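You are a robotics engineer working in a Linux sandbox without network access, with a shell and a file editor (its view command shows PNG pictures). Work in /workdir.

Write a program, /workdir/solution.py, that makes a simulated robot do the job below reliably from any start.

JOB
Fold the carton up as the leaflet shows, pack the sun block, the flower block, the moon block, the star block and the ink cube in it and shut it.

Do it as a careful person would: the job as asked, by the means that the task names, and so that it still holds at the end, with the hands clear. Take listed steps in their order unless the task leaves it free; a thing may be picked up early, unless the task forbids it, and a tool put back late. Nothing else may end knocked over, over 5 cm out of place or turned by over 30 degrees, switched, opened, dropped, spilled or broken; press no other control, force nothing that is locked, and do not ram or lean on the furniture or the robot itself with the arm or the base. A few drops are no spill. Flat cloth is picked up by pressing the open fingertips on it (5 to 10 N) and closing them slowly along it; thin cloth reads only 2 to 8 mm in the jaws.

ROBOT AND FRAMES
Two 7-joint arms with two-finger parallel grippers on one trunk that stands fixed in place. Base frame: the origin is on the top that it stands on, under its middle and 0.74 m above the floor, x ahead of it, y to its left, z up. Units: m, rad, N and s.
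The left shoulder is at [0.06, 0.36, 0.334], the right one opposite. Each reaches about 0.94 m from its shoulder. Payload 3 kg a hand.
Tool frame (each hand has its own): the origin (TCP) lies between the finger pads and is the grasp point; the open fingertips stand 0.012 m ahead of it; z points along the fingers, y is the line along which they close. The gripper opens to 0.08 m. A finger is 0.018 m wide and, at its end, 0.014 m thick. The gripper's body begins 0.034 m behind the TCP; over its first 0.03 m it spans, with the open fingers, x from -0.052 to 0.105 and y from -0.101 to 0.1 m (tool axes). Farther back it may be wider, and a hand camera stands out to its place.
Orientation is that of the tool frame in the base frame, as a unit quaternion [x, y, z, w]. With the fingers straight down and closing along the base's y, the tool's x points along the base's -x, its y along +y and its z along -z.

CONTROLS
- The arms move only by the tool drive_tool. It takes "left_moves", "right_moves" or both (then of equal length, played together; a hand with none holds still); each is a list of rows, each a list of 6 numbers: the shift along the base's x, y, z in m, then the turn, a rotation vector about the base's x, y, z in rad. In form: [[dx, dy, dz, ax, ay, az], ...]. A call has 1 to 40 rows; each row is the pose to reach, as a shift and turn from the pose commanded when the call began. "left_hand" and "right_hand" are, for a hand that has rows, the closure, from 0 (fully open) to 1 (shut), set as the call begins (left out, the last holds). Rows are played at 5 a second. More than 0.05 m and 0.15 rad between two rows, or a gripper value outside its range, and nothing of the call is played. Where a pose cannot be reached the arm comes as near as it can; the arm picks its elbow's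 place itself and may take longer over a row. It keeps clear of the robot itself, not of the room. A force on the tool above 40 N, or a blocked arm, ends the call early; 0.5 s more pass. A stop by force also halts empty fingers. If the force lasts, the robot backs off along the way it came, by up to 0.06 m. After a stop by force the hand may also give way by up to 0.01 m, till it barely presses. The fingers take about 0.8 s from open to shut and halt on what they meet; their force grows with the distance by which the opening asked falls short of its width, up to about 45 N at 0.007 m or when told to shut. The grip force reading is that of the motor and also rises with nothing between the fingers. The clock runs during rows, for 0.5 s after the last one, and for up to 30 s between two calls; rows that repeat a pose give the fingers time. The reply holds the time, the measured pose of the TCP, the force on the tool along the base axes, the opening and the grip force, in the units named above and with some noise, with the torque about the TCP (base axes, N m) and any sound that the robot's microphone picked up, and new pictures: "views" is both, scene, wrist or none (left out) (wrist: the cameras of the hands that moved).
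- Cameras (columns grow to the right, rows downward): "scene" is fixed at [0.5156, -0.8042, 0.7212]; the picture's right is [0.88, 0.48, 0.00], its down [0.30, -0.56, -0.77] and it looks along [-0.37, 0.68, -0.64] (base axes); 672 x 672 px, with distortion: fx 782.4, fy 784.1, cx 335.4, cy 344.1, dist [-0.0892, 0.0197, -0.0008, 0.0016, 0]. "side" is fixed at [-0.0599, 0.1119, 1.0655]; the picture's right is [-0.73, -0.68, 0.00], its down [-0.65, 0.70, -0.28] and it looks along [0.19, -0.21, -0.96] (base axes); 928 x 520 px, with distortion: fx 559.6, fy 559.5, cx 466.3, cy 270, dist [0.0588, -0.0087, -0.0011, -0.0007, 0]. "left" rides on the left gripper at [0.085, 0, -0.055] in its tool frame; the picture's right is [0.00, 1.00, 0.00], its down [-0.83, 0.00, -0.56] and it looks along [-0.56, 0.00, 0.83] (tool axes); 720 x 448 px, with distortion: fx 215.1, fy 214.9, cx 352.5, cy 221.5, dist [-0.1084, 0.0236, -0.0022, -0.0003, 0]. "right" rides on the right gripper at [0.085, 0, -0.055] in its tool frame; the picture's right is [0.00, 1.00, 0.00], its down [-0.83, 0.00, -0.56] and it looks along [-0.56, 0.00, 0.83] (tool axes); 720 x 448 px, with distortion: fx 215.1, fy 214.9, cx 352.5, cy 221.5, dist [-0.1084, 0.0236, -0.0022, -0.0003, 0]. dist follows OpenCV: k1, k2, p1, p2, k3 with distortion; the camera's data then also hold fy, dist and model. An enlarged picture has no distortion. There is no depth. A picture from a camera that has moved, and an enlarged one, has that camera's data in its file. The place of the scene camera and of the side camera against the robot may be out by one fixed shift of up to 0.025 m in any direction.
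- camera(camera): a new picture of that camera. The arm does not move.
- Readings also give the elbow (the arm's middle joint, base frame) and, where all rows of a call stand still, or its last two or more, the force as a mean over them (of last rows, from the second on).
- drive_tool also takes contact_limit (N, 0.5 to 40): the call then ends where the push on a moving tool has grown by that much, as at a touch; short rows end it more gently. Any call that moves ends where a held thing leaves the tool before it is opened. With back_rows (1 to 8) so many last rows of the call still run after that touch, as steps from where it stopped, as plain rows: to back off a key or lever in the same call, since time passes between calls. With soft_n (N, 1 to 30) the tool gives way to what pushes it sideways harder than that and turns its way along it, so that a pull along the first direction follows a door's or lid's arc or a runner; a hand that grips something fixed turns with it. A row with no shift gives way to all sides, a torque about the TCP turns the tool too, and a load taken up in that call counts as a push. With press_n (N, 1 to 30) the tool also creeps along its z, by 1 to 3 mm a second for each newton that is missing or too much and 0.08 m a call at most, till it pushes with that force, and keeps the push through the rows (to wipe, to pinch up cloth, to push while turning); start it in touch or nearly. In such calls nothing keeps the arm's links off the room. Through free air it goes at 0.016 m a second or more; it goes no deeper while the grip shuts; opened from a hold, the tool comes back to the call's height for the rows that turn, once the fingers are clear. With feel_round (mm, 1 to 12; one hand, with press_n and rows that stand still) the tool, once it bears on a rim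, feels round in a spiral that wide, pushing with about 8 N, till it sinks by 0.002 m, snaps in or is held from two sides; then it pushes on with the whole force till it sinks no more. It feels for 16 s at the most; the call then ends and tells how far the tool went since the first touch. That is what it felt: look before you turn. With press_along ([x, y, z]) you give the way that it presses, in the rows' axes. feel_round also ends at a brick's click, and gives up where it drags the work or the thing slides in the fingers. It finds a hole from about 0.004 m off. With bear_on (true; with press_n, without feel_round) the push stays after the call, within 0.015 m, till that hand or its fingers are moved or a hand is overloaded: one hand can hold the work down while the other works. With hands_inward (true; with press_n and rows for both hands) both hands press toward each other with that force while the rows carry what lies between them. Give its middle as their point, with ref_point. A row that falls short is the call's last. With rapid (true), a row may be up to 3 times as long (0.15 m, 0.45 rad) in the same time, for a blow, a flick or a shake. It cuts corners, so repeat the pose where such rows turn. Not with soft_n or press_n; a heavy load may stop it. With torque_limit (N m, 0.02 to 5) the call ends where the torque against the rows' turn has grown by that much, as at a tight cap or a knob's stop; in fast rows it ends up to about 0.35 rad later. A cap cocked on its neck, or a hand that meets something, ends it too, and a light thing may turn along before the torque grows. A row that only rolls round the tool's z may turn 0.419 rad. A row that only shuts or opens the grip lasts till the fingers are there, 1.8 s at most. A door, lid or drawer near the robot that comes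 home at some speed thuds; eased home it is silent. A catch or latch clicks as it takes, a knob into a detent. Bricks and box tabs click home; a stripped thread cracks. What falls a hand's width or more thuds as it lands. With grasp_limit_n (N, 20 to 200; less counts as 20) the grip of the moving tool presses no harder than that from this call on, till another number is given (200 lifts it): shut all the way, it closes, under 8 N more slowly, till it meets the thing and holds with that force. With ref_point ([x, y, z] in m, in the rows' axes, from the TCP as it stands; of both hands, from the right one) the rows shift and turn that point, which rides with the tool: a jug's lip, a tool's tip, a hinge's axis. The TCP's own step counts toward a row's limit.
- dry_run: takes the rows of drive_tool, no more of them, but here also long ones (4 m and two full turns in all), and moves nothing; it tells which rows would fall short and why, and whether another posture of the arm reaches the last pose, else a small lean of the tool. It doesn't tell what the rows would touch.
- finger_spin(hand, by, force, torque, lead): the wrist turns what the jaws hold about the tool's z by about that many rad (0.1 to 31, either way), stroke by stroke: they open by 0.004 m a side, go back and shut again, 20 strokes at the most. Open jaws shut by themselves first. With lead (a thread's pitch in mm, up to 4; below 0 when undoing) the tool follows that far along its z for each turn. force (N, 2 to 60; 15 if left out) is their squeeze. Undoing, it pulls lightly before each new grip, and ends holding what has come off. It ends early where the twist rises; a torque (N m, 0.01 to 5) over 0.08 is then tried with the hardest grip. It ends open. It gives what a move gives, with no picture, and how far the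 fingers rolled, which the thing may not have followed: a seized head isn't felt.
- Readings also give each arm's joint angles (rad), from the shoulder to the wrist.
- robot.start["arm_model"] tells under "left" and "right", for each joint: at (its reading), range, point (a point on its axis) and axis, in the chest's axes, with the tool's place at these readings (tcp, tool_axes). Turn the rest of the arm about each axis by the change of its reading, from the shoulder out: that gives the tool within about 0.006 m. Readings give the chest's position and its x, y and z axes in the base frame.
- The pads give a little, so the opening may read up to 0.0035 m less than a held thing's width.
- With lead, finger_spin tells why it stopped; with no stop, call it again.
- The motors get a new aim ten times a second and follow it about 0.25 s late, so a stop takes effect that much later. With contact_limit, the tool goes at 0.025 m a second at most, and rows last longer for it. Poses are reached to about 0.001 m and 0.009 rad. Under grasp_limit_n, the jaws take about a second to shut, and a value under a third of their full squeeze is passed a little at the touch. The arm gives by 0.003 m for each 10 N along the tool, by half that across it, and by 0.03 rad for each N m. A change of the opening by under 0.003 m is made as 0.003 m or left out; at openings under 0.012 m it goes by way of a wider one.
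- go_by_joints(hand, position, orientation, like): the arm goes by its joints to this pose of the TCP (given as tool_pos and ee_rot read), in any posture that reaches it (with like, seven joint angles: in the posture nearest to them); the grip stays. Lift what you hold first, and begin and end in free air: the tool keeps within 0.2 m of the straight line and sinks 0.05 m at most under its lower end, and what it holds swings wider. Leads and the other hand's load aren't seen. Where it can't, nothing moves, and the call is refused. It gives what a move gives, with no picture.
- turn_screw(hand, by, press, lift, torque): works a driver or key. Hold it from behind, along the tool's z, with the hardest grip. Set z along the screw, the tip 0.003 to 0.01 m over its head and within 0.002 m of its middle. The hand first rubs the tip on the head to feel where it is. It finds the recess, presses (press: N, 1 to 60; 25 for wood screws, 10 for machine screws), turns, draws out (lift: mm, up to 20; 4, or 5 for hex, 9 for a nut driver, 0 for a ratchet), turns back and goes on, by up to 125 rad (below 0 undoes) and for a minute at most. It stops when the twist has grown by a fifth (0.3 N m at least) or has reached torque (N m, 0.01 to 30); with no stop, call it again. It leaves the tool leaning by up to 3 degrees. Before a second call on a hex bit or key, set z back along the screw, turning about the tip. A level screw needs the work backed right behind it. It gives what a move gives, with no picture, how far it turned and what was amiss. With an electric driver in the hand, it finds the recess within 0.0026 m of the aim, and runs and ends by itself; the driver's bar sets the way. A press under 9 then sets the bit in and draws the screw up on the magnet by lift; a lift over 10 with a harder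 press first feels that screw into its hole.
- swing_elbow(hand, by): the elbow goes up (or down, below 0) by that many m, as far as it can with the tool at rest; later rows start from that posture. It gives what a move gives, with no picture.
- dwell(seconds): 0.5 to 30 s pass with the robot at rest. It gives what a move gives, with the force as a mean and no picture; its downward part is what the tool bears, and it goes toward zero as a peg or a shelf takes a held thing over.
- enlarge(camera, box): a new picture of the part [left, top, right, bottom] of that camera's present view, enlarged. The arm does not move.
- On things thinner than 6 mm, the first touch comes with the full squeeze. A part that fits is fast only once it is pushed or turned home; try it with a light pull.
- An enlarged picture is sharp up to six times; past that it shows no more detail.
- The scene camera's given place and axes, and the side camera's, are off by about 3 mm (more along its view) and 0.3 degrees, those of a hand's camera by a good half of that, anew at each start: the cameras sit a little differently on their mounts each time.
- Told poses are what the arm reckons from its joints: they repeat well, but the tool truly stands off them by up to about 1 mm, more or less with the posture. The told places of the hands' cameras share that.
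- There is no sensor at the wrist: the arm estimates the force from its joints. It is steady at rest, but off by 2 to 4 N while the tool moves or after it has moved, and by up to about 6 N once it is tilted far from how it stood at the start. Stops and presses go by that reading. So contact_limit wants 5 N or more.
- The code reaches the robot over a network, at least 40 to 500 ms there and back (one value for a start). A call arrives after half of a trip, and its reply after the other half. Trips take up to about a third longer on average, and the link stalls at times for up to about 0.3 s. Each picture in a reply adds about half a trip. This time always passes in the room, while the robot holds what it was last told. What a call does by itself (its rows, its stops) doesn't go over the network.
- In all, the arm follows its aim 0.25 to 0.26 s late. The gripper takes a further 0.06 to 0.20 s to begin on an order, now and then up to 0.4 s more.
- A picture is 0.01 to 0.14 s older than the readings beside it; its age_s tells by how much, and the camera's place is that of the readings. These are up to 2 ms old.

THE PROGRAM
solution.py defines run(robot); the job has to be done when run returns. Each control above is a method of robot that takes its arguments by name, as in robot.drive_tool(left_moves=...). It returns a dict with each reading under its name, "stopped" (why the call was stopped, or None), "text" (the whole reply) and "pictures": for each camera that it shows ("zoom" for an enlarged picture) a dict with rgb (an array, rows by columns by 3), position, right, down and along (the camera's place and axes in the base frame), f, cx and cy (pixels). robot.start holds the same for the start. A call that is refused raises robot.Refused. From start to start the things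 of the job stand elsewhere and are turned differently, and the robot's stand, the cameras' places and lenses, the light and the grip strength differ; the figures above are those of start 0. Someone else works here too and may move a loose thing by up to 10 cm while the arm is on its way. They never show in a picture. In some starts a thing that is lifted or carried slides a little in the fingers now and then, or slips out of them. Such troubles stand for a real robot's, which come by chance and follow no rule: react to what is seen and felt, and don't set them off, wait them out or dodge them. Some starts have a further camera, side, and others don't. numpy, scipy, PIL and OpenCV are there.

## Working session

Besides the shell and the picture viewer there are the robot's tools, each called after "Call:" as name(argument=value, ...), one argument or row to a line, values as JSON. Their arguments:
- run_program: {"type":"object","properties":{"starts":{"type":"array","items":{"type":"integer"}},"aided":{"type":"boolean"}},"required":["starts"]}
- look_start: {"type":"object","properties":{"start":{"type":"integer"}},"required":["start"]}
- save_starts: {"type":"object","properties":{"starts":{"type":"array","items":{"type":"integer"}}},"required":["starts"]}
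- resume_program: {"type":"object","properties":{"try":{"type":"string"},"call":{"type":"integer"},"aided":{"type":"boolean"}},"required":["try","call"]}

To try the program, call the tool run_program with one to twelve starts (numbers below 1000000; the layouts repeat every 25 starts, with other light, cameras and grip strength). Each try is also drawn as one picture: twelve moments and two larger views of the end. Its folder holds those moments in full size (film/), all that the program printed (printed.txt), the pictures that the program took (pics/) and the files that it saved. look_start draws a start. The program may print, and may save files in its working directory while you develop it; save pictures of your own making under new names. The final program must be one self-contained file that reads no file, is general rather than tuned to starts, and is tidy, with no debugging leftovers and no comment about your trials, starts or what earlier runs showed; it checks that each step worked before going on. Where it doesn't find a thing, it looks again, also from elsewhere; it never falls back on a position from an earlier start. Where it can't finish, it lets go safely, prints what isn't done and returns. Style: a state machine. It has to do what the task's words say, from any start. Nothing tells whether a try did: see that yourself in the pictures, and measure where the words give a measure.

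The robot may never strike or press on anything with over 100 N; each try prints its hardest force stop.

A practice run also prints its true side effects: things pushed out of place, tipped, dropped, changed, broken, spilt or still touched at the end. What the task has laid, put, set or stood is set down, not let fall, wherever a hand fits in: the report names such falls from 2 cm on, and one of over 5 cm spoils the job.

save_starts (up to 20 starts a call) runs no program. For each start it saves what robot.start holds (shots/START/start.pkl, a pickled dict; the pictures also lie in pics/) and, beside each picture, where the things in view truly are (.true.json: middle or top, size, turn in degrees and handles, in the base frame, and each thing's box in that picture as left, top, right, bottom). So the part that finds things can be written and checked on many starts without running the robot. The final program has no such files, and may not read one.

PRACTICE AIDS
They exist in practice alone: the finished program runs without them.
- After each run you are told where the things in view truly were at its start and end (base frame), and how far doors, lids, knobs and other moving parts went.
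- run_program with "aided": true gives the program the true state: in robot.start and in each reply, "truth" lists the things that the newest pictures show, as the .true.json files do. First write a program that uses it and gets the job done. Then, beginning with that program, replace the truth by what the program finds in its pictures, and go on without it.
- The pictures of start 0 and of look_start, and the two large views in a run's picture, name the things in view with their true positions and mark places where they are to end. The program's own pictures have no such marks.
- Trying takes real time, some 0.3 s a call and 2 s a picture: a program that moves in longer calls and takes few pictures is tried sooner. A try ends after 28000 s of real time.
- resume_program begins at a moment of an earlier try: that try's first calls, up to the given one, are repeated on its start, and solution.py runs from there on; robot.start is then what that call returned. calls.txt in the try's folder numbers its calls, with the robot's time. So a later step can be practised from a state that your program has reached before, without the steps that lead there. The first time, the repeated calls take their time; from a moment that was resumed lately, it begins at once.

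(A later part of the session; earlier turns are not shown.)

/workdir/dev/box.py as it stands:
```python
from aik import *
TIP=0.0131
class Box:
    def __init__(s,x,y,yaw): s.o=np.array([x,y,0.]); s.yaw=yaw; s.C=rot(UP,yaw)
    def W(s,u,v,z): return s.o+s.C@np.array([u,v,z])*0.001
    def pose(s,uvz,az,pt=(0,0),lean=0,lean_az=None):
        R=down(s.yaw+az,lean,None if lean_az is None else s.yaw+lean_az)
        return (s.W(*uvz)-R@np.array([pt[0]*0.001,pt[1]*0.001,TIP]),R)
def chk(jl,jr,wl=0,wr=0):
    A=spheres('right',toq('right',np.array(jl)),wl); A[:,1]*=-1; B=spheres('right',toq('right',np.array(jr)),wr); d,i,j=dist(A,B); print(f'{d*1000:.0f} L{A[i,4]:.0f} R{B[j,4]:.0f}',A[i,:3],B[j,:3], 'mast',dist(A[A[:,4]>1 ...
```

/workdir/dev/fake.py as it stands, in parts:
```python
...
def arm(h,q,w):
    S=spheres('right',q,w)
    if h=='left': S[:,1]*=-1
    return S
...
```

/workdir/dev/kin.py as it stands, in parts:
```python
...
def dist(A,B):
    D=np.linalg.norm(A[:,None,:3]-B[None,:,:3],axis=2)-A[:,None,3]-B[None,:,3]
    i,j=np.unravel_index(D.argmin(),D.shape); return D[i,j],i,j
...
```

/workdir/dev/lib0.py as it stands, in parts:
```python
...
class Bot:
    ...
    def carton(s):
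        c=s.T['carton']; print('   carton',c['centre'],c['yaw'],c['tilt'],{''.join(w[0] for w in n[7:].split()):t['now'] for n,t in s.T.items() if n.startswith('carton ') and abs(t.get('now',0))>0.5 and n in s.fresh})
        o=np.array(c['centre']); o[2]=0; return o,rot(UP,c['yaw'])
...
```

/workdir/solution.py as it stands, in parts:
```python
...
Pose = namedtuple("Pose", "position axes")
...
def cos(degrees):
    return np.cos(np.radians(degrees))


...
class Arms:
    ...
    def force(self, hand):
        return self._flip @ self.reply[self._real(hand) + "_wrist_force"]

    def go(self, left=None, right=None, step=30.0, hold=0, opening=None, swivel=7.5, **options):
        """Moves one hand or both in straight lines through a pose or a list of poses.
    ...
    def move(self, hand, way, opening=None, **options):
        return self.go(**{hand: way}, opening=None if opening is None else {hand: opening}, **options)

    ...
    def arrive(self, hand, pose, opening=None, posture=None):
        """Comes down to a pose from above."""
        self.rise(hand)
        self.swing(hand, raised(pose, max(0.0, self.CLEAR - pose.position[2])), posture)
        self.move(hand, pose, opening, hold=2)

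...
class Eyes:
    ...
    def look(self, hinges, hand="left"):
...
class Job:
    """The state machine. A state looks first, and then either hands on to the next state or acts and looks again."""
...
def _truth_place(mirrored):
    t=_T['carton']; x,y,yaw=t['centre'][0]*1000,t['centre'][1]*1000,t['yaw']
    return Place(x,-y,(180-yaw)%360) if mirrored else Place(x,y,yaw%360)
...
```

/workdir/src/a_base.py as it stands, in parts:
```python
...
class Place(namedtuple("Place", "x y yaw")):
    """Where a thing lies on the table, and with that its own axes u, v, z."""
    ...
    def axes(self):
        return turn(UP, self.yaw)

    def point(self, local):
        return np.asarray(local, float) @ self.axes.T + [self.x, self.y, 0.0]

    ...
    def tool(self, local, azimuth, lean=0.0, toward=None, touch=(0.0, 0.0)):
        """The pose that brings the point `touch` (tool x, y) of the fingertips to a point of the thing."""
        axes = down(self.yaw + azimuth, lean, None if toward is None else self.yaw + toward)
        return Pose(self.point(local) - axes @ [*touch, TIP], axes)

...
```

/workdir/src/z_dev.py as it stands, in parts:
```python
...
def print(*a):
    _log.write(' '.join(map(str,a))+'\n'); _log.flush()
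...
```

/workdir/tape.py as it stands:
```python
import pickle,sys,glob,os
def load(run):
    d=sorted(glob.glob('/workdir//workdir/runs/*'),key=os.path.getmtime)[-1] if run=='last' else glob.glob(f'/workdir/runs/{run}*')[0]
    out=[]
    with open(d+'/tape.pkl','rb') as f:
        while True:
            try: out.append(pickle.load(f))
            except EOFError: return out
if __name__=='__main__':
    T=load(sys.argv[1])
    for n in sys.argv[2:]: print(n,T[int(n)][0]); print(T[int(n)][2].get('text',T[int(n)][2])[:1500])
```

```bash
cd /workdir && cat dev/fake.py | cut -c1-260; sed -n 1,200p dev/kin.py | cut -c1-240; cat dev/plan2.py | cut -c1-240
```

```text
"kinematic stand-in for the robot: checks clearances of solution.py offline"
import sys,os; sys.path.insert(0,'/workdir'); sys.path.insert(0,'/workdir/dev')
from box import *
from tape import load
class Refused(Exception): pass
def arm(h,q,w):
    S=spheres('right',q,w)
    if h=='left': S[:,1]*=-1
    return S
class Fake:
    Refused=Refused
    def __init__(s,o,n,foot=0.42):
        s.start=o; s.q={h:toq('right',np.array(o[h+'_joint angles'])) for h in ('left','right')}; s.w={h:o[h+'_opening'] for h in s.q}; s.n=n; s.foot=foot; s.t=o['t']
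    def tcp(s,h):
        F=fk('right',s.q[h])[8]; M=MY if h=='left' else np.eye(3); return M@F[:3,3],M@F[:3,:3]@M
    def reply(s,text=''):
        o={'t':round(s.t,1),'stopped':None,'text':text,'pictures':{},'truth':[]}
        for h in s.q:
            p,R=s.tcp(h); o.update({h+'_tool_pos':list(p),h+'_ee_rot':list(Rot.from_matrix(R).as_quat()),h+'_wrist_force':[0,0,0],h+'_ft_torque':[0,0,0],h+'_opening':s.w[h],h+'_grasp_force':0,h+'_joint angles':list(toj('right',s.q[h]))})
        return o
    def margins(s,moved):
        S={h:arm(h,s.q[h],s.w[h]) for h in s.q}; c={}
        d,i,j=dist(S['left'],S['right']); c[f'arms']=(d,f'L{S["left"][i,4]:.0f}R{S["right"][j,4]:.0f}')
        for h in moved:
            A=S[h]; L=A[:,4]; m=A[L>=2]; q=s.q[h]; l=np.minimum(q-LO,HI-q); t=A[(L>=3)&(L<9)]
            c[h[0]+' mast']=(dist(m,MAST)[0],''); c[h[0]+' own']=(min(dist(A[L>=6],A[L<=2])[0],dist(A[L==5],A[L<=1])[0],dist(A[L>=8],A[L==5])[0]+0.02),'')
            c[h[0]+' leaf']=(leaf(m[:,:3],m[:,3],s.foot,y1=0.2)+0.01,''); c[h[0]+' table']=((t[:,2]-t[:,3]).min()+0.012,''); c[h[0]+' lim']=(l.min()*0.3,f'J{l.argmin()+1}')
        return c
    def solve(s,h,p,R):
        M=MY if h=='left' else np.eye(3); q,ok=ik('right',M@p,M@R@M,s.q[h],lim=False); s.q[h]=q; return ok
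    def report(s,cs,moved,what):
        bad=[]
        for k in cs[0]:
            i=int(np.argmin([c[k][0] for c in cs])); d,x=cs[i][k]
            if d<0.022: bad.append(f'{k} {d*1000:.0f}{x}@{i}/{len(cs)}')
        if bad or '-v' in sys.argv: print(s.n,what,' '.join(f'{h[0]}={np.round(s.tcp(h)[0]*1000).astype(int).tolist()} q={toj("right",s.q[h]).round(1).tolist()}' for h in moved).replace(', ',','),'|','; '.join(bad))
    def drive_tool(s,**kw):
        s.n+=1; moved=[h for h in s.q if h+'_moves' in kw]; P={h:s.tcp(h) for h in moved}; cs=[]
        for h in moved:
            if h+'_hand' in kw: s.w[h]=0.08*(1-kw[h+'_hand'])
        for i in range(len(kw[moved[0]+'_moves'])):
            for h in moved:
                r=np.array(kw[h+'_moves'][i])
                if not s.solve(h,P[h][0]+r[:3],Rot.from_rotvec(r[3:]).as_matrix()@P[h][1]): print(s.n,'IK fails',h,i)
            cs.append(s.margins(moved)); s.t+=0.2
        s.t+=0.6; s.report(cs,moved,''); return s.reply()
    def go_by_joints(s,hand,position,orientation,like=None):
        s.n+=1; M=MY if hand=='left' else np.eye(3); Q=aik('right',M@np.array(position),M@Rot.from_quat(orientation).as_matrix()@M,720)
        ref=s.q[hand] if like is None else toq('right',np.array(like)); q=Q[np.linalg.norm(Q-ref,axis=1).argmin()]
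        Rr=M@Rot.from_quat(orientation).as_matrix()@M; x,ok=ik('right',M@np.array(position),Rr,ref)
        for _ in range(12):
            N=np.linalg.svd(jac(fk('right',x)))[2][-1]; x,ok=ik('right',M@np.array(position),Rr,x+0.7*N*(N@(ref-x)))
        if ok and np.linalg.norm(x-ref)<np.linalg.norm(q-ref): q=x
        q0=s.q[hand]; cs=[]
        for t in np.linspace(0,1,16): s.q[hand]=q0+(q-q0)*t; cs.append(s.margins([hand]))
        s.report(cs,[hand],'joints'); return s.reply()
    def __getattr__(s,name):
        def call(**kw):
            s.n+=1; o=s.reply(); o['pictures']={kw.get('camera','x'):{},'zoom':{}}; s.t+=kw.get('seconds',0); return o
        return call
if __name__=='__main__':
    src=open('/workdir/solution.py').read(); os.makedirs('/tmp/fk',exist_ok=True); os.chdir('/tmp/fk'); g={}; exec(compile(src,'solution.py','exec'),g)
    if g['_RESUME']:
        T=load(g['_RESUME'][0].split('/')[-2][:3]); n=g['_RESUME'][1]; o=[e[2] for e in T[:n+1] if 'left_tool_pos' in e[2]][-1]
    else: n=0; o=dict(load(sys.argv[1])[0][2]); o['pictures']={}
    g['_Tape']._pack=lambda s,o:{}
    g['run'](Fake(o,n)); L=open('log.txt').read().split('=== live')[-1]
    print('\n'.join(l for l in L.split('\n') if 'gap' in l or 'REPLAY' in l)); print(L[L.find('Traceback'):] if 'Traceback' in L else 'end')
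import numpy as np, cv2
from scipy.spatial.transform import Rotation as Rot
np.set_printoptions(precision=3,suppress=True,linewidth=200)
def unit(v):
    v=np.asarray(v,float); return v/np.linalg.norm(v)
def rot(axis,deg): return Rot.from_rotvec(unit(axis)*np.radians(deg)).as_matrix()
def frame(z,x):
    z=unit(z); x=unit(np.asarray(x,float)-z*(z@x)); return np.c_[x,np.cross(z,x),z]
UP=np.array([0,0,1.])
def down(az,lean=0,lean_az=None):
    a=np.radians(az); R=frame([0,0,-1],[np.cos(a),np.sin(a),0])
    if lean:
        b=np.radians(az if lean_az is None else lean_az); R=rot([-np.sin(b),np.cos(b),0],lean)@R
    return R
DH=[(0,0.333,0),(0,0,-90),(0,0.316,90),(0.0825,0,90),(-0.0825,0.384,-90),(0,0,90),(0.088,0,90)]
LO=np.array([-2.862,-1.728,-2.862,-3.037,-2.862,0.0175,-2.862]); HI=np.array([2.862,1.728,2.862,-0.105,2.862,3.717,2.862])
BASE={'left':np.array([0.06,0.36,0.001]),'right':np.array([0.06,-0.36,0.001])}
def toq(h,j):
    s=-1 if h=='left' else 1
    return np.array([s*j[0],j[1],s*j[2],-j[3],J5*s*j[4],np.pi-j[5],s*j[6]+np.pi/4])
def toj(h,q):
    s=-1 if h=='left' else 1
    return np.array([s*q[0],q[1],s*q[2],-q[3],J5*s*q[4],np.pi-q[5],s*(q[6]-np.pi/4)])
J5=1
_F=[]
for a,d,al in DH:
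    c,s=np.cos(np.radians(al)),np.sin(np.radians(al))
    _F.append(np.array([[1,0,0,a],[0,c,-s,-s*d],[0,s,c,c*d],[0,0,0,1.]]))
_T=np.eye(4); _T[:3,:3]=rot(UP,135); _T[2,3]=0.207
def fk(h,q):
    T=np.eye(4); T[:3,3]=BASE[h]; out=[T]
    for i in range(7):
        c,s=np.cos(q[i]),np.sin(q[i])
        T=T@_F[i]@np.array([[c,-s,0,0],[s,c,0,0],[0,0,1,0],[0,0,0,1.]]); out.append(T)
    out.append(T@_T); return out
def rv(R):
    v=np.array([R[2,1]-R[1,2],R[0,2]-R[2,0],R[1,0]-R[0,1]])/2; s=np.linalg.norm(v); c=(np.trace(R)-1)/2
    return v*np.arctan2(s,c)/s if s>1e-9 else v
def jac(F):
    z=np.array([T[:3,2] for T in F[1:8]]); p=np.array([T[:3,3] for T in F[1:8]])
    return np.r_[np.cross(z,F[8][:3,3]-p).T,z.T]
def ik(h,p,R,q,it=60,lim=True):
    q=q.copy()
    for k in range(it):
        F=fk(h,q); e=np.r_[p-F[8][:3,3],rv(R@F[8][:3,:3].T)]
        if np.linalg.norm(e)<1e-5: return q,True
        J=jac(F); d=J.T@np.linalg.solve(J@J.T+1e-4*np.eye(6),e)
        q=q+d*min(1,0.4/np.abs(d).max())
        if lim: q=np.clip(q,LO,HI)
    return q,np.linalg.norm(e)<1e-3
def cap(a,b,r,r2=None):
    a,b=np.array(a,float),np.array(b,float); n=max(1,int(np.ceil(np.linalg.norm(b-a)/(0.6*r)))); r2=r if r2 is None else r2
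    return [[*(a+(b-a)*k/n),r+(r2-r)*k/n] for k in range(n+1)]
def box(x,y,z,r):
    g=[np.linspace(a+r,b-r,max(1,int(np.ceil((b-a-2*r)/r))+1)) if b-a>2*r else [(a+b)/2] for a,b in (x,y,z)]
    return [[i,j,k,r*1.1] for i in g[0] for j in g[1] for k in g[2]]
SPH=[cap((0,0,0.03),(0,0,0.1),0.072,0.062)+cap((-0.1,0.04,0.03),(-0.1,-0.04,0.03),0.055)+cap((-0.05,0.03,0.04),(-0.05,-0.03,0.04),0.055),
 cap((0,0,-0.17),(0,-0.02,-0.09),0.057)+cap((0,-0.02,-0.09),(0,-0.075,0),0.057)+cap((0,-0.075,0),(0,-0.03,0),0.057),
 cap((0,0,0.03),(0,0,0.075),0.057)+cap((0,0,0.075),(0,-0.09,0.02),0.057)+cap((0,-0.09,0.02),(0,-0.17,0),0.057),
 cap((0,0,-0.11),(0.02,0.01,-0.06),0.057)+cap((0.02,0.01,-0.06),(0.0825,0.056,0),0.057),
 cap((0,0,0.057),(-0.06,0.06,0.015),0.057)+cap((-0.06,0.06,0.015),(-0.0825,0.11,0),0.057)+cap((0,0,0.057),(0,0,0.02),0.057),
 cap((0,0,-0.25),(0,0.01,-0.2),0.057)+cap((0,0.03,-0.18),(0,0.085,-0.09),0.045,0.035)+cap((0,0.085,-0.09),(0,0.08,0),0.035,0.05)+cap((0,0.08,0),(0,0.05,0),0.048),
 cap((0,0,0.008),(0.088,0.01,0),0.05,0.046)+cap((0.088,0.038,0),(0.088,-0.03,0),0.046),
 cap((0,0,0.06),(0,0,0.1),0.045)+cap((0.02,0.02,0.08),(0.045,0.045,0.085),0.026),
 box((-0.022,0.022),(-0.102,0.102),(-0.1,-0.034),0.02)+cap((0,-0.07,-0.1),(0,0.07,-0.1),0.028)+box((-0.054,-0.022),(-0.02,0.02),(-0.09,-0.04),0.015)+[[0.085,0,-0.055,0.022]]+cap((0.085,0,-0.06),(0.03,0,-0.11),0.008)]
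SPH=[np.array(s) for s in SPH]
def fingers(w): return np.array(sum([cap((0,s*(w/2+0.007),0.004),(0,s*(w/2+0.015),-0.034),0.009,0.012) for s in (1,-1)],[]))
def spheres(h,q,w=0.0):
    F=fk(h,q); out=[]
    for i,(T,S) in enumerate(zip(F+[F[8]],SPH+[fingers(w)])): out.append(np.c_[S[:,:3]@T[:3,:3].T+T[:3,3],S[:,3],np.full(len(S),i)])
    return np.vstack(out)
MAST=np.array(cap((0,0,0.01),(0,0,0.05),0.048)+cap((-0.09,0.012,0.093),(0.06,0.012,0.093),0.017)+cap((-0.09,-0.012,0.093),(0.06,-0.012,0.093),0.017)+cap((-0.003,0,0.1),(-0.175,0,0.9),0.018))
def dist(A,B):
    D=np.linalg.norm(A[:,None,:3]-B[None,:,:3],axis=2)-A[:,None,3]-B[None,:,3]
    i,j=np.unravel_index(D.argmin(),D.shape); return D[i,j],i,j
def project(c,P):
    d=np.asarray(P)-np.array(c['position']); z=d@np.array(c['along']); x=d@np.array(c['right'])/z; y=d@np.array(c['down'])/z
    if 'dist' in c:
        k1,k2,p1,p2,k3=c['dist']; r2=x*x+y*y; g=1+k1*r2+k2*r2**2+k3*r2**3
        x,y=x*g+2*p1*x*y+p2*(r2+2*x*x), y*g+p1*(r2+2*y*y)+2*p2*x*y
    return c['cx']+c['f']*x, c['cy']+c.get('fy',c['f'])*y, z

def family(h,p,R,n=14,seed=0):
    "postures along the self-motion that reach the pose (elbow-up ones)"
    az=np.arctan2(*(p-BASE[h])[1::-1]); out=[]
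    for q3 in np.linspace(-1.5,1.5,7):
      for q7 in (-2,0.8,2.6):
        q,ok=ik(h,p,R,np.array([az-q3*0.7,0.3,q3,-2.4,0,2.6,q7]),it=40)
        if not ok or any(np.abs(q-x).max()<0.25 for x in out): continue
        out.append(q)
        for sg in (1,-1):
            x=q.copy(); prev=None
            for k in range(60):
                N=np.linalg.svd(jac(fk(h,x)))[2][-1]
                N=N*sg if prev is None else N*np.sign(N@prev); prev=N
                x,ok=ik(h,p,R,x+0.2*N,it=8,lim=False)
                if not ok or (x<LO).any() or (x>HI).any() or any(np.abs(x-y).max()<0.06 for y in out): break
                out.append(x)
    return out
def leaflet(S,foot=0.31,y0=-0.5,y1=0.1):
    "clearance to a board that leans back 30 deg from x=foot"
    d=(foot-S[:,0])*0.866+S[:,2]*0.5; s=(S[:,0]-foot)*0.5+S[:,2]*0.866
    ds=np.maximum(s-0.306,0); dy=np.maximum(np.maximum(y0-S[:,1],S[:,1]-y1),0)
    out=np.sqrt(np.maximum(d,0)**2+ds**2+dy**2); out=np.where((d<0)&(ds==0)&(dy==0),d,np.where(d<0,np.hypot(ds,dy),out))
    return (out-S[:,3]).min()
def solo(h,q,w=0,foot=0.31):
    S=spheres(h,q,w); L=S[:,4]; o='left' if h=='right' else 'right'
    m=S[L>=2]
    c=dict(mast=dist(m,MAST)[0],own=min(dist(S[L>=6],S[L<=2])[0],dist(S[L==5],S[L<=1])[0]),wrist=dist(S[L>=8],S[L==5])[0]+0.02,leaf=leaflet(m,foot),table=(S[(L>=3)&(L<9),2]-S[(L>=3)&(L<9),3]).min()+0.01,
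           lim=min((q-LO).min(),(HI-q).min())*0.2,obase=dist(m,np.array([[*BASE[o][:2],z,0.075] for z in (0.03,0.1,0.17,0.25,0.33)]))[0])
    return S,c
def best(h,p,R,w=0,foot=0.31,top=12):
    r=[(min(c.values()),q,S,c) for q in family(h,p,R) for S,c in [solo(h,q,w,foot)]]
    r.sort(key=lambda x:-x[0]); return r[:top]
def fmt(c): return ' '.join(f'{k}={v*1000:.0f}' for k,v in c.items() if v<0.04)
def pair(L,Rr,foot=0.31,show=True):
    A=best('left',*L,foot=foot,top=25); B=best('right',*Rr,foot=foot,top=25); res=None
    for a in A:
        for b in B:
            if res and min(a[0],b[0],0.05)<res[0]-0.002: continue
            d,i,j=dist(a[2],b[2]); sc=min(a[0],b[0],d,0.05)+0.05*min(d,0.05)+0.01*(a[0]+b[0])
            if not res or sc>res[0]: res=(sc,d,int(a[2][i,4]),int(b[2][j,4]),a,b)
    if show:
        if res: print(f'  score {res[0]*1000:.0f} arms={res[1]*1000:.0f}(L{res[2]},R{res[3]}) L[{fmt(res[4][3])}] R[{fmt(res[5][3])}]',np.round(toj('left',res[4][1]),2).tolist(),np.round(toj('right',res[5][1]),2).tolist())
        else: print('  none',len(A),len(B))
    return res
"plan2.py CALL [CALL]: best postures for the swings at these calls of the last ./fk run (one per hand, jointly)"
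import sys,pickle; sys.path.insert(0,'/workdir/dev')
from box import *
line=pickle.load(open('/tmp/fk/line.pkl','rb'))
def step(h,q,p,R):
    M=MY if h=='left' else np.eye(3); return ik('right',M@p,M@R@M,q,it=5,lim=False)[0]
def segment(n):
    i=next(k for k,e in enumerate(line) if e[0]==n and e[6] is not False); h=line[i][2]; idx=[i]
    for k in range(i+1,len(line)):
        if line[k][2]==h:
            if line[k][6] is not False: break
            idx.append(k)
    return h,idx,k
def margins(h,T,w):
    P,r,L=sph('right',T,w)
    if h=='left': P[...,1]*=-1
    m=L>=2; t=(L>=3)&(L<9); o='left' if h=='right' else 'right'; OB=np.array([[*BASE[o][:2],z] for z in (0.03,0.1,0.17,0.25,0.33)],'f4')
    d=np.maximum(np.abs(P[:,m]-[0.478,0.29,0])-[0.11,0.145,0.085],0)
    c=dict(mast=dd(P[:,m],r[m],MAST[:,:3].astype('f4'),MAST[:,3]),own=np.minimum(dd(P[:,L>=6],r[L>=6],P[:,L<=2],r[L<=2]),dd(P[:,L>=8],r[L>=8],P[:,L==5],r[L==5])+0.02),
      leaf=leaf(P[:,m],r[m],0.435,y1=0.2)+0.01,basket=(np.linalg.norm(d,axis=2)-r[m]).min(1),lim=np.minimum(T-LO,HI-T).min(1)*0.3,obase=dd(P[:,m],r[m],OB,np.full(5,0.072)),flip=0.02+(1.3-np.abs(T[:,4]))*0.03)
    return P,r,L,c
def cands(n):
    h,idx,end=segment(n); M=MY if h=='left' else np.eye(3); e=line[idx[0]]; Q=np.array(family('right',M@e[3],M@e[4]@M))
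    Q=Q[(np.abs(Q[:,2])<1.3)&(Q[:,1]>-1.1)&(np.abs(Q[:,4])<1.5)]; pick=[e[6]]; out=[]
    for q in Q[np.argsort(np.abs(Q[:,2]))]:
        if all(np.abs(q-k).max()>0.2 for k in pick): pick.append(q)
    use=[idx[0]]
    for k in idx[1:]:
        a,b=line[use[-1]],line[k]
        if np.linalg.norm(a[3]-b[3])>0.012 or np.abs(a[4]-b[4]).max()>0.07: use.append(k)
    for q in pick:
        T=[q]
        for k in use[1:]: T.append(step(h,T[-1],line[k][3],line[k][4]))
        T=np.array(T); P,r,L,c=margins(h,T,0.03); out.append(dict(q=T,P=P,r=r,L=L,c=c,use=np.array(use),end=end))
    return h,out
def soft(c): return -np.log(sum(np.exp(-v.min()/0.006) for v in c.values())+np.exp(-0.045/0.006))*0.006
def txt(a): return ' '.join(f"{k}={v.min()*1000:.0f}@{line[a['use'][v.argmin()]][0]}" for k,v in a['c'].items() if v.min()<0.03)+' '+str(toj('right',a['q'][0]).round(1).tolist())
ALL='-a' in sys.argv
for arg in sys.argv[1:]:
    if arg=='-a': continue
    S=[cands(int(n)) for n in arg.split(',')]; print('==',arg,[h for h,_ in S])
    if len(S)==1:
        C=S[0][1]
        for a in sorted(C,key=lambda a:a['q'][0,2]) if ALL else [C[0]]+sorted(C,key=lambda a:-soft(a['c'])+0.002*abs(a['q'][0,2]))[:2]: print('  ',txt(a),'j5min',(np.pi-a['q'][:,5]).min().round(2),'j4max',np.abs(a['q'][:,4]).max().round(1))
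        continue
    A,B=S[0][1],S[1][1]; a,b=A[0],B[0]; t=np.union1d(a['use'],b['use']); t=t[(t>=max(a['use'][0],b['use'][0]))&(t<min(a['end'],b['end']))]
    ia,ib=np.searchsorted(a['use'],t,'right')-1,np.searchsorted(b['use'],t,'right')-1; res=[]
    top=lambda C:[C[0]]+sorted(C[1:],key=lambda a:-soft(a['c']))[:10]
    for a in top(A):
        for b in top(B):
            ma=(a['L']>=1)&(a['L']<8); mb=b['L']>=1; mh=a['L']>=8; mc=(b['L']>=1)&(b['L']<8)
            D=np.minimum(dd(a['P'][ia][:,ma],a['r'][ma],b['P'][ib][:,mb],b['r'][mb]),dd(a['P'][ia][:,mh],a['r'][mh],b['P'][ib][:,mc],b['r'][mc]))
            res.append((soft({**a['c'],**{k+'2':v for k,v in b['c'].items()},'arms':D-0.008})-0.001*(abs(a['q'][0,2])+abs(b['q'][0,2])),D,a,b))
    for s,D,a,b in [res[0]]+sorted(res,key=lambda x:-x[0])[:2]: print(f'   arms={D.min()*1000:.0f}@{line[t[D.argmin()]][0]} | {txt(a)} | {txt(b)}')
```

```bash
cd /workdir && cat > dev/e23.py <<'E'
import sys,json,glob; sys.path.insert(0,'/workdir/dev')
from fake import *
g={}; exec(open('/workdir/src/a_base.py').read(),g); Place=g['Place']
def places():
    for s in range(25):
        T={}
        for f in glob.glob(f'/workdir/shots/{s}/pics/*.true.json'):
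            for t in json.load(open(f))['things']: T[t['name']]=t
        c=T['carton']; x,y,yaw=c['centre'][0]*1000,c['centre'][1]*1000,c['yaw']
        yield s,(Place(x,-y,(180-yaw)%360) if abs(yaw)<90 else Place(x,y,yaw%360))
R0=arm('right',toq('right',np.array([-0.4,-0.8,0,2.8,0,1.1,-0.2])),0.08)
def solve(h,pose,like):
    M=MY if h=='left' else np.eye(3); ref=toq('right',np.array(like)); p=M@pose.position/1000; Rr=M@pose.axes@M
    x,ok=ik('right',p,Rr,ref)
    for _ in range(8):
        N=np.linalg.svd(jac(fk('right',x)))[2][-1]; x,ok=ik('right',p,Rr,x+0.7*N*(N@(ref-x)))
    return x,ok
def follow(h,q,pose):
    M=MY if h=='left' else np.eye(3); return ik('right',M@pose.position/1000,M@pose.axes@M,q,lim=False)[0]
if __name__=='__main__':
  for s,p in places():
    row=[]
    for v in (-60,-30,0,30,60):
        best=[]
        for lean in (15,30):
            pose=p.tool((138,v,0),0,lean,180,(-9.5,0))
            q,ok=solve('left',g['raised'](pose,120),[1.0,0.3,0.4,2.2,-0.15,0.4,1.55]); m=9
            for z in (120,90,60,30,0):
                q=follow('left',q,g['raised'](pose,z)); S=arm('left',q,0.06); S=S[S[:,4]>=2]
                m=min(m,dist(S,MAST)[0],dist(S,R0)[0],np.minimum(q-LO,HI-q).min()*0.3)
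            best.append(f'{m*1000:3.0f}')
        row.append('/'.join(best))
    print(s,np.array(p).round(),p.point((138,0,0))[:2].round(),' | '.join(row), toj('right',q).round(1))
E
python3 dev/e23.py
```

```text
0 [ 136. -174.  165.] [   3. -138.] -46/-34 | -27/-14 |  -6/ 11 |   6/ -7 | -20/-36 [1.  0.8 0.6 2.  0.1 0.6 1.1]
1 [ 144. -151.  184.] [   6. -161.] -44/-40 | -22/-16 |   3/ 12 | -12/ -8 | -36/-29 [0.9 0.8 0.6 2.1 0.2 0.4 1.3]
2 [ 129. -153.  181.] [  -9. -155.] -50/-47 | -29/-23 |  -6/  5 |  -9/-10 | -35/-36 [0.9 0.8 0.6 2.1 0.2 0.4 1.3]
3 [ 146. -139.  166.] [  12. -106.] -60/-36 | -48/-30 | -30/-19 |  -9/  8 |  10/ -1 [0.9 0.7 0.6 2.2 0.1 0.5 1.1]
4 [ 123. -158.  151.] [  2. -91.] -54/-25 | -54/-27 | -40/-20 | -24/  6 | -10/-12 [1.  0.7 0.6 2.1 0.  0.7 1. ]
5 [ 183. -108.  214.] [  69. -185.] -26/-15 |   2/ 13 |  29/ 42 |   8/ 40 |  -8/ 15 [0.8 0.8 0.6 2.1 0.3 0.2 1.5]
6 [ 137. -119.  174.] [  -0. -105.] -63/-47 | -57/-35 | -38/-27 | -16/ -6 |   6/  7 [0.9 0.7 0.7 2.2 0.2 0.4 1.2]
7 [ 107. -188.  162.] [ -24. -145.] -47/-33 | -29/-12 | -11/  6 |  -2/-22 | -23/-47 [1.  0.8 0.6 2.  0.1 0.6 1.2]
8 [ 130. -146.  172.] [  -7. -127.] -61/-37 | -43/-31 | -23/-12 |  -1/ 13 | -11/-14 [0.9 0.8 0.6 2.1 0.1 0.5 1.2]
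9 [ 191. -113.  148.] [ 74. -40.]  -6/-11 | -26/-26 | -28/-25 | -24/ -8 | -19/ 12 [0.9 0.6 0.6 2.3 0.1 0.7 0.7]
10 [ 162. -109.  187.] [  25. -126.] -58/-34 | -42/-37 | -19/-12 |   7/ 14 |   2/  7 [0.9 0.8 0.7 2.2 0.3 0.4 1.2]
11 [ 138. -196.  184.] [   0. -206.] -13/ -5 |   1/  3 | -26/-24 | -47/-42 | -66/-66 [1.  0.9 0.6 1.9 0.1 0.5 1.4]
12 [ 190. -155.  172.] [  53. -136.] -21/ -5 | -18/ -3 |   6/ 15 |  16/ 20 | -14/ -9 [0.9 0.8 0.6 2.1 0.1 0.6 1.1]
13 [ 116. -143.  170.] [ -20. -119.] -63/-42 | -51/-40 | -33/-22 | -13/  4 |  -7/-10 [1.  0.8 0.7 2.1 0.1 0.5 1.2]
14 [ 207. -119.  167.] [ 73. -88.] -34/-24 | -11/ -1 |  -2/ 14 |   2/ 17 |  22/ 33 [0.8 0.7 0.6 2.2 0.2 0.6 1. ]
15 [ 161. -119.  189.] [  25. -141.] -52/-41 | -34/-27 |  -9/ -3 |  15/ 23 |  -9/ -5 [0.9 0.8 0.6 2.1 0.2 0.4 1.3]
16 [ 134. -138.  181.] [  -4. -140.] -57/-48 | -38/-34 | -15/ -8 |   5/  5 | -23/-22 [0.9 0.8 0.6 2.1 0.2 0.4 1.3]
17 [ 150. -178.  169.] [  15. -152.] -35/-32 | -15/ -5 |   8/ 19 |  -5/-10 | -30/-40 [0.9 0.8 0.6 2.  0.1 0.6 1.2]
18 [ 158. -137.  147.] [ 42. -62.] -22/-25 | -34/-26 | -37/-12 | -32/ -3 | -19/  7 [0.9 0.7 0.6 2.2 0.1 0.7 0.8]
19 [ 179. -134.  173.] [  42. -117.] -38/-22 | -32/-20 | -14/ -8 |  12/ 19 |   2/  5 [0.9 0.8 0.6 2.1 0.2 0.5 1.1]
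20 [244. -93. 195.] [ 111. -129.] -18/ -2 | -10/  6 |  12/ 22 |  39/ 46 |  37/ 56 [0.7 0.7 0.6 2.2 0.3 0.4 1.2]
21 [ 152. -149.  166.] [  18. -116.] -50/-29 | -38/-31 | -20/ -9 |   2/ 20 |   3/-10 [0.9 0.8 0.6 2.1 0.1 0.6 1.1]
22 [ 179. -177.  208.] [  57. -242.]  14/ 24 |  -9/  5 | -32/ -9 | -53/-17 | -62/-38 [0.9 0.9 0.6 1.9 0.2 0.3 1.6]
23 [167. -91. 160.] [ 37. -44.] -38/-25 | -46/-32 | -50/-24 | -45/-25 | -30/-19 [0.9 0.6 0.6 2.3 0.3 0.5 0.9]
24 [ 169. -130.  165.] [ 36. -94.] -42/-21 | -37/-16 | -32/-17 |  -8/  1 |  13/ 13 [0.9 0.7 0.6 2.2 0.2 0.6 1. ]
```

```bash
cd /workdir && cat > dev/e24.py <<'E'
from e23 import *
raised=g['raised']; wrapped=g['wrapped']
GOAL=Place(252,-120,180)
def marg(qL,qR):
    L=arm('left',qL,0.08); R=arm('right',qR,0.08); l=L[L[:,4]>=2]; r=R[R[:,4]>=2]; d,i,j=dist(L,R)
    return {'mast':dist(l,MAST)[0],f'arms':d,'limL':np.minimum(qL-LO,HI-qL).min()*0.3,'limR':np.minimum(qR-LO,HI-qR).min()*0.3,'own':min(dist(R[R[:,4]>=6],R[R[:,4]<=2])[0],dist(R[R[:,4]==5],R[R[:,4]<=1])[0]),
       'flipL':0.02+(1.3-abs(qL[4]))*0.03,'flipR':0.02+(1.3-abs(qR[4]))*0.03}
def trial(p,lane,likeL,likeR,leanR=0,show=False,dv=30):
    vs=np.arange(-90,100,5); v=vs[np.abs([p.point((135,v,0))[1]-lane for v in vs]).argmin()]
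    vr=float(np.clip(v-dv,-65,65))
    def L(pl,z=0): return pl.tool((136,v,z),90,4,0,(0,40))
    def R(pl,z=0): return pl.tool((-136,vr,z),0,leanR,180,(9.5,0))
    qL,ok=solve('left',L(p,120),likeL); qR=toq('right',np.array([-0.4,-0.8,0,2.8,0,1.1,-0.2])); out=[marg(qL,qR)]
    for z in (60,0): qL=follow('left',qL,L(p,z)); out.append(marg(qL,qR))
    qR,ok=solve('right',R(p,120),likeR); out.append(marg(qL,qR))
    for z in (60,0): qR=follow('right',qR,R(p,z)); out.append(marg(qL,qR))
    for t in np.linspace(0,1,6)[1:]:
        pl=Place(*(np.array(p)+(np.array(GOAL)-p)*t)); qL=follow('left',qL,L(pl)); qR=follow('right',qR,R(pl)); out.append(marg(qL,qR))
    m={k:(min(o[k] for o in out),int(np.argmin([o[k] for o in out]))) for k in out[0]}
    return v,m,qL,qR
if __name__=='__main__':
  P=dict(places()); p=P[7]; print(p.point((136,0,0)),p.tool((136,0,0),90,4,0,(0,40)).position)
  for s in (7,4,5,11,22,23):
   for likeL in ([1.4,0.4,0,2.2,0,0.6,-0.3],[1.0,0.4,0.5,2.2,-0.3,0.6,-0.3],[0.6,0.5,0.9,2.2,-0.5,0.7,-0.3]):
    for lane in (-120,-145):
      v,m,qL,qR=trial(P[s],lane,likeL,[0.0,-0.1,0.6,2.7,0.1,0.5,0.5])
      print(s,likeL[2],lane,v,' '.join(f'{k}={x*1000:.0f}@{i}' for k,(x,i) in m.items() if x<0.03),toj('right',qL).round(1),toj('right',qR).round(1))
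E
cd dev && python3 e24.py
```

```text
[ -22.344 -145.974    0.   ] [  14.737 -158.022   15.858]
7 0 -120 -30 mast=-55@10 limL=-24@1 limR=-12@4 flipL=16@10 [ 2.6  1.  -1.1  2.4  1.4  0.8  2.1] [ 0.8  0.5 -0.   2.5  0.1  0.2  0.7]
7 0 -145 0 mast=-44@10 arms=18@2 limL=-24@1 limR=-22@4 own=24@4 flipL=15@10 [ 2.7  1.2 -1.1  2.3  1.5  0.9  2.1] [ 1.   0.5 -0.2  2.5  0.6  0.2  0.3]
7 0.5 -120 -30 mast=-10@0 arms=-16@10 limR=-12@4 flipL=24@2 [ 0.5  0.6  0.7  2.4 -1.2  0.5 -2.5] [ 0.8  0.5 -0.   2.5  0.1  0.2  0.7]
7 0.5 -145 0 mast=-11@2 arms=-9@5 limR=-22@4 own=24@4 flipL=25@2 [ 0.6  0.7  0.7  2.3 -1.1  0.5 -2.5] [ 1.   0.5 -0.2  2.5  0.6  0.2  0.3]
7 0.9 -120 -30 mast=-2@2 arms=-22@10 limR=-12@4 flipL=19@6 [ 0.3  0.8  0.9  2.4 -1.3  0.6 -2.4] [ 0.8  0.5 -0.   2.5  0.1  0.2  0.7]
7 0.9 -145 0 mast=-3@2 arms=-14@5 limR=-22@4 own=24@4 flipL=21@2 [ 0.4  0.8  0.9  2.3 -1.3  0.7 -2.5] [ 1.   0.5 -0.2  2.5  0.6  0.2  0.3]
4 0 -120 30 mast=-70@10 limL=-48@10 limR=-19@4 own=12@4 flipL=24@10 flipR=20@4 [ 2.4  0.9 -0.9  2.2  1.2  0.7  2.2] [ 1.   0.4 -0.2  2.6  0.6  0.2  0.2]
4 0 -145 60 mast=-57@10 arms=-107@10 limL=-54@10 limR=-42@4 own=-5@4 flipL=23@10 flipR=-3@5 [ 2.4  1.  -1.   2.1  1.2  0.8  2.3] [-0.9 -1.6  1.9  2.5  1.8  1.4 -0.4]
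4 0.5 -120 30 mast=-70@10 limL=-48@10 limR=-19@4 own=12@4 flipL=24@10 flipR=20@4 [ 2.4  0.9 -0.9  2.2  1.2  0.7  2.2] [ 1.   0.4 -0.2  2.6  0.6  0.2  0.2]
4 0.5 -145 60 mast=-57@10 arms=-107@10 limL=-54@10 limR=-42@4 own=-5@4 flipL=23@10 flipR=-3@5 [ 2.4  1.  -1.   2.1  1.2  0.8  2.3] [-0.9 -1.6  1.9  2.5  1.8  1.4 -0.4]
4 0.9 -120 30 mast=-0@2 arms=-3@5 limR=-19@4 own=12@4 flipL=19@2 flipR=20@4 [ 0.4  0.9  0.9  2.2 -1.2  0.7 -2.5] [ 1.   0.4 -0.2  2.6  0.6  0.2  0.2]
4 0.9 -145 60 mast=-4@2 arms=-96@10 limR=-42@4 own=-5@4 flipL=20@2 flipR=-3@5 [ 0.5  0.9  0.9  2.1 -1.2  0.8 -2.5] [-0.9 -1.6  1.9  2.5  1.8  1.4 -0.4]
5 0 -120 -75 mast=-37@2 arms=9@3 [ 1.1  0.4  0.1  2.6 -0.7  0.2 -2.8] [ 0.3  0.5  0.3  2.5 -0.6  0.3  1.2]
5 0 -145 -45 mast=-17@2 arms=-13@3 [ 1.1  0.5  0.2  2.5 -0.7  0.2 -2.8] [ 0.3  0.5  0.3  2.5 -0.6  0.3  1.2]
5 0.5 -120 -75 mast=-14@0 arms=-23@3 flipL=25@10 [ 0.6  0.5  0.5  2.5 -1.1  0.3 -2.5] [ 0.3  0.5  0.3  2.5 -0.6  0.3  1.2]
5 0.5 -145 -45 mast=11@0 arms=-36@3 flipL=25@10 [ 0.6  0.6  0.6  2.4 -1.1  0.4 -2.5] [ 0.3  0.5  0.3  2.5 -0.6  0.3  1.2]
5 0.9 -120 -75 mast=-7@10 arms=-34@3 flipL=18@10 [ 0.3  0.7  0.9  2.5 -1.4  0.6 -2.4] [ 0.3  0.5  0.3  2.5 -0.6  0.3  1.2]
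5 0.9 -145 -45 mast=23@10 arms=-44@3 flipL=19@10 [ 0.3  0.7  0.9  2.4 -1.3  0.6 -2.4] [ 0.3  0.5  0.3  2.5 -0.6  0.3  1.2]
11 0 -120 -85 mast=-46@2 limR=25@3 flipR=29@5 [ 1.2  0.4  0.1  2.6 -0.7  0.1 -2.8] [ 0.3  0.5  0.3  2.5 -0.7  0.3  1.2]
11 0 -145 -60 mast=-31@2 arms=30@4 limR=25@3 flipR=29@5 [ 1.1  0.4  0.2  2.5 -0.7  0.2 -2.8] [ 0.3  0.5  0.3  2.5 -0.7  0.3  1.2]
11 0.5 -120 -85 mast=-16@10 arms=18@4 limR=25@3 flipL=22@10 flipR=29@5 [ 0.5  0.5  0.7  2.5 -1.2  0.4 -2.4] [ 0.3  0.5  0.3  2.5 -0.7  0.3  1.2]
11 0.5 -145 -60 mast=-5@0 arms=6@4 limR=25@3 flipL=24@10 flipR=29@5 [ 0.5  0.6  0.6  2.5 -1.2  0.4 -2.5] [ 0.3  0.5  0.3  2.5 -0.7  0.3  1.2]
11 0.9 -120 -85 mast=-16@10 arms=12@4 limR=25@3 flipL=17@10 flipR=29@5 [ 0.3  0.7  0.9  2.5 -1.4  0.6 -2.4] [ 0.3  0.5  0.3  2.5 -0.7  0.3  1.2]
11 0.9 -145 -60 mast=6@2 arms=-0@4 limR=25@3 flipL=19@10 flipR=29@5 [ 0.3  0.7  0.9  2.5 -1.3  0.6 -2.4] [ 0.3  0.5  0.3  2.5 -0.7  0.3  1.2]
22 0 -120 -90 mast=-21@2 arms=2@3 [ 1.1  0.4  0.1  2.6 -0.8  0.2 -2.7] [ 0.4  0.5  0.3  2.5 -0.6  0.2  1.1]
22 0 -145 -90 mast=-21@2 arms=2@3 [ 1.1  0.4  0.1  2.6 -0.8  0.2 -2.7] [ 0.4  0.5  0.3  2.5 -0.6  0.2  1.1]
22 0.5 -120 -90 mast=-21@10 arms=-23@3 flipL=23@10 [ 0.6  0.5  0.6  2.6 -1.2  0.4 -2.4] [ 0.4  0.5  0.3  2.5 -0.6  0.2  1.1]
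22 0.5 -145 -90 mast=-21@10 arms=-23@3 flipL=23@10 [ 0.6  0.5  0.6  2.6 -1.2  0.4 -2.4] [ 0.4  0.5  0.3  2.5 -0.6  0.2  1.1]
22 0.9 -120 -90 mast=-21@10 arms=-23@3 flipL=17@10 [ 0.3  0.6  0.9  2.5 -1.4  0.5 -2.4] [ 0.4  0.5  0.3  2.5 -0.6  0.2  1.1]
22 0.9 -145 -90 mast=-21@10 arms=-23@3 flipL=17@10 [ 0.3  0.6  0.9  2.5 -1.4  0.5 -2.4] [ 0.4  0.5  0.3  2.5 -0.6  0.2  1.1]
23 0 -120 80 mast=-53@0 arms=19@8 limL=-60@10 limR=-6@4 flipL=21@2 [ 2.4  1.1 -1.   2.   1.2  0.8  2.3] [ 0.2  0.4  0.1  2.7 -0.6  0.1  1. ]
23 0 -145 95 mast=-40@10 arms=5@8 limL=-64@10 limR=-14@4 flipL=20@2 [ 2.4  1.1 -1.   2.   1.2  0.9  2.3] [ 0.5  0.4 -0.   2.7  0.1  0.1  0.4]
23 0.5 -120 80 mast=9@0 arms=12@10 limR=-6@4 flipL=23@2 [ 0.7  0.8  0.7  2.  -1.   0.7 -2.6] [ 0.2  0.4  0.1  2.7 -0.6  0.1  1. ]
23 0.5 -145 95 mast=6@2 arms=-6@8 limR=-14@4 flipL=24@2 [ 0.7  0.8  0.7  2.  -1.   0.7 -2.6] [ 0.5  0.4 -0.   2.7  0.1  0.1  0.4]
23 0.9 -120 80 mast=17@2 arms=6@10 limR=-6@4 flipL=19@2 [ 0.5  0.9  0.9  2.  -1.2  0.8 -2.5] [ 0.2  0.4  0.1  2.7 -0.6  0.1  1. ]
23 0.9 -145 95 mast=13@2 arms=-12@8 limR=-14@4 flipL=20@2 [ 0.6  1.   0.9  2.  -1.2  0.8 -2.6] [ 0.5  0.4 -0.   2.7  0.1  0.1  0.4]
```

```bash
cd /workdir && cat > dev/p1.py <<'E'

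def _probe(self):
    self.eyes.look(()); arms=self.arms
    def where():
        o=arms.robot.camera(camera='left'); return _truth_place(False)
    def trial(tag,d,depth,step,lean=0,toward=None,op=80,spot=(-45,-30,0),**opt):
        now=where(); touch=(0,0) if not lean else (-9.5*cos(toward),0)
        start=now.tool(spot,0,lean,toward,touch)
        arms.move('left',raised(start,12),op,hold=2)
        arms.go(left=raised(start,3-depth),step=2,hold=2); f0=arms.force('left'); p0=arms.pose('left').position; a=where()
        try: arms.go(left=Pose(arms.aim['left'].position+d,start.axes),step=step,**opt)
        except Trouble as t: print('TROUBLE',t)
        f1=arms.force('left'); p1=arms.pose('left').position; b=where()
        print('RES',tag,'z',p0[2].round(1),'f0',f0,'f1',f1,'finger',(p1-p0),'card',b.point(spot)[:2]-a.point(spot)[:2],'yaw',b.yaw-a.yaw)
        arms.go(left=raised(arms.aim['left'],15))
    arms.arrive('left',raised(self.carton.place.tool((-45,-30,0),0),12),80)
    X=np.array([40.,20,0])
    trial('d3 s2',X,3,2); trial('d6 s2',X,6,2); trial('d6 s5',X,6,5); trial('d1.5 s2',X,1.8,2)
    trial('lead25 d3 s3',X,3,3,25,180); trial('trail15 d3 s3',X,3,3,15,0)
    trial('back d3 s3',-X,3,3); trial('back lean25 d3 s3',-X,3,3,25,180)
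    trial('shut d3 s3',X,3,3,op=0); trial('press8',-X,3,3,press_n=8); trial('press3',X,2,3,press_n=3)
    trial('lid d3 s3',-X,3,3,spot=(-20,20,0))
Job.place_blank=_probe
E
./mk 059 31; cat dev/p1.py >> solution.py
```

```text
ok ('/workdir/runs/059_start7/tape.pkl',31)
```

Call:
resume_program(
  try="059_start7",
  call=31,
  aided=true,
)

```text
start 7: the program ran to its end; ended at 175 s after 86 calls; force stops 3, the hardest at 40 N; side effects: order tray was pushed out of place; picture: runs/062_start7/film.png
truly, at the start (base frame, m): carton middle [0.107, -0.188, 0.002], turned 162.0 degrees; sun block middle [0.035, 0.104, 0.014], turned -85.0 degrees; carton inside top [0.107, -0.19, 0.003], turned 162.0 degrees; flower block middle [0.096, 0.109, 0.014], turned -85.0 degrees; moon block middle [0.218, 0.119, 0.014], turned -85.0 degrees; star block middle [0.278, 0.125, 0.014], turned -85.0 degrees; ink cube middle [0.157, 0.114, 0.014], turned -85.0 degrees; yellow t-shirt middle [0.481, 0.3, 0.036], its own corners (two of the hem, then the upper outer ends) [[0.402, 0.295, 0.005], [0.474, 0.303, 0.005], [0.53, 0.201, 0.005], [0.426, 0.376, 0.005]], the middle of its top edge [0.565, 0.277, 0.009], 20% lying open; blue basket middle [0.478, 0.29, 0.04], turned -90.0 degrees; box folding leaflet middle [0.401, -0.256, 0.133], turned -91.0 degrees
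truly, at the end (base frame, m): carton middle [0.211, -0.163, 0.002], turned 160.0 degrees; sun block middle [0.058, 0.211, 0.014], turned -90.0 degrees; carton inside top [0.211, -0.165, 0.003], turned 160.0 degrees; flower block middle [0.119, 0.212, 0.014], turned -90.0 degrees; moon block middle [0.241, 0.212, 0.014], turned -90.0 degrees; star block middle [0.302, 0.212, 0.014], turned -90.0 degrees; ink cube middle [0.18, 0.212, 0.014], turned -90.0 degrees; carton back wall middle [0.178, -0.254, 0.002], turned to 0.0 degrees (shut 90.0, open 0.0); carton left side middle [0.311, -0.2, 0.002], turned to 0.1 degrees (shut 90.0, open 0.0); carton left back ear middle [0.277, -0.29, 0.002], turned to 0.1 degrees (shut 90.0, open 0.0); carton right side middle [0.112, -0.126, 0.002], turned to 0.2 degrees (shut 90.0, open 0.0); carton right back ear middle [0.079, -0.216, 0.002], turned to 0.1 degrees (shut 90.0, open 0.0); carton front wall middle [0.245, -0.073, 0.002], turned to 0.0 degrees (shut 90.0, open 0.0); carton lid middle [0.146, -0.339, 0.002], turned to -0.0 degrees (shut 90.0, open 0.0); carton wall top middle [0.255, -0.047, 0.002], turned to 0.1 degrees (shut 90.0, open 0.0); carton left front ear middle [0.345, -0.109, 0.002], turned to 0.1 degrees (shut 90.0, open 0.0)
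truly, parts that move: carton left front ear turns from 90 (shut) to 0 (open) degrees: -0 at the start, -0 to 0.1 on the way, 0.1 at the end; carton left side turns from 90 (shut) to 0 (open) degrees: -0 at the start, -0 to 0.1 on the way, 0.1 at the end; carton front wall turns from 90 (shut) to 0 (open) degrees: -0 at the start, -0 to -0 on the way, 0 at the end; carton wall top turns from 90 (shut) to 0 (open) degrees: -0 at the start, -0 to 0.2 on the way, 0.1 at the end; carton inner wall turns from 90 (shut) to 0 (open) degrees: 0 at the start, 0 to 0 on the way, 0 at the end; carton left back ear turns from 90 (shut) to 0 (open) degrees: 0 at the start, 0 to 0.1 on the way, 0.1 at the end; carton back wall turns from 90 (shut) to 0 (open) degrees: -0 at the start, -0 to 0.1 on the way, 0 at the end; carton right front ear turns from 90 (shut) to 0 (open) degrees: -0 at the start, -0 to 0.1 on the way, 0.1 at the end
```

```bash
cd /workdir && grep -h 'RES\|TROUBLE' runs/062*/log.txt | cut -c1-200
```

```text
RES d3 s2 z 15.1 f0 [0.4 0.4 6.4] f1 [-2.9 -3.   7.2] finger [40.4 19.3 -0.2] card [29.2  9.1] yaw -1.0
RES d6 s2 z 15.1 f0 [-1.3  2.8 12.8] f1 [-4.7 -1.  12.8] finger [39.4 18.8 -0.1] card [34. 11.] yaw 0.0
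RES d6 s5 z 15.0 f0 [-1.2  3.5 13.3] f1 [-4.4 -2.9 11.9] finger [39.1 19.  -0.1] card [32. 11.] yaw 0.0
RES d1.5 s2 z 15.1 f0 [ 1.  -0.6  4.1] f1 [-1.7  0.3  4.4] finger [39.9 20.6 -0.1] card [21.2  7.1] yaw -1.0
TROUBLE stopped in row 6 (left hand): the force on the tool passed its limit at 40 N (the readings are from after the stop); the commanded pose is now the measured one
RES lead25 d3 s3 z 17.5 f0 [-5.5  7.2 26. ] f1 [ 0.5 -0.5  1.3] finger [10.5  1.5  0.1] card [10.  1.] yaw 0.0
TROUBLE stopped in row 4 (left hand): the force on the tool passed its limit at 40 N (the readings are from after the stop); the commanded pose is now the measured one
RES trail15 d3 s3 z 16.7 f0 [-1.6  6.4 18.5] f1 [-1.3 -0.5  0.6] finger [3.4 0.4 0.2] card [3. 1.] yaw 0.0
RES back d3 s3 z 15.2 f0 [1.2 0.5 5.9] f1 [3.5 1.6 8.1] finger [-40.  -19.2  -0.1] card [-23. -10.] yaw 0.0
TROUBLE stopped in row 8 (left hand): the force on the tool passed its limit at 40 N (the readings are from after the stop); the commanded pose is now the measured one
RES back lean25 d3 s3 z 17.1 f0 [-4.2  7.  26.1] f1 [ 1.  -1.4  2.1] finger [-9.4 -9.   0.7] card [-9. -8.] yaw 0.0
RES shut d3 s3 z 15.0 f0 [0.  0.  6.2] f1 [-2.1 -3.2  7. ] finger [40.  20.1  0.2] card [34. 15.] yaw 0.0
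RES press8 z 15.1 f0 [ 1.9 -2.4  4.1] f1 [3.5 1.  6.8] finger [-40.  -19.8  -0.1] card [-26. -12.] yaw 0.0
RES press3 z 15.1 f0 [0.6 0.2 3.7] f1 [-1.4 -1.2  3.5] finger [40.  19.8  0. ] card [20.2  6.1] yaw -1.0
RES lid d3 s3 z 15.0 f0 [-1.   0.   6.2] f1 [0.9 0.8 7.4] finger [-41.3 -19.5  -0.1] card [-21.6  -7.8] yaw 1.0
```

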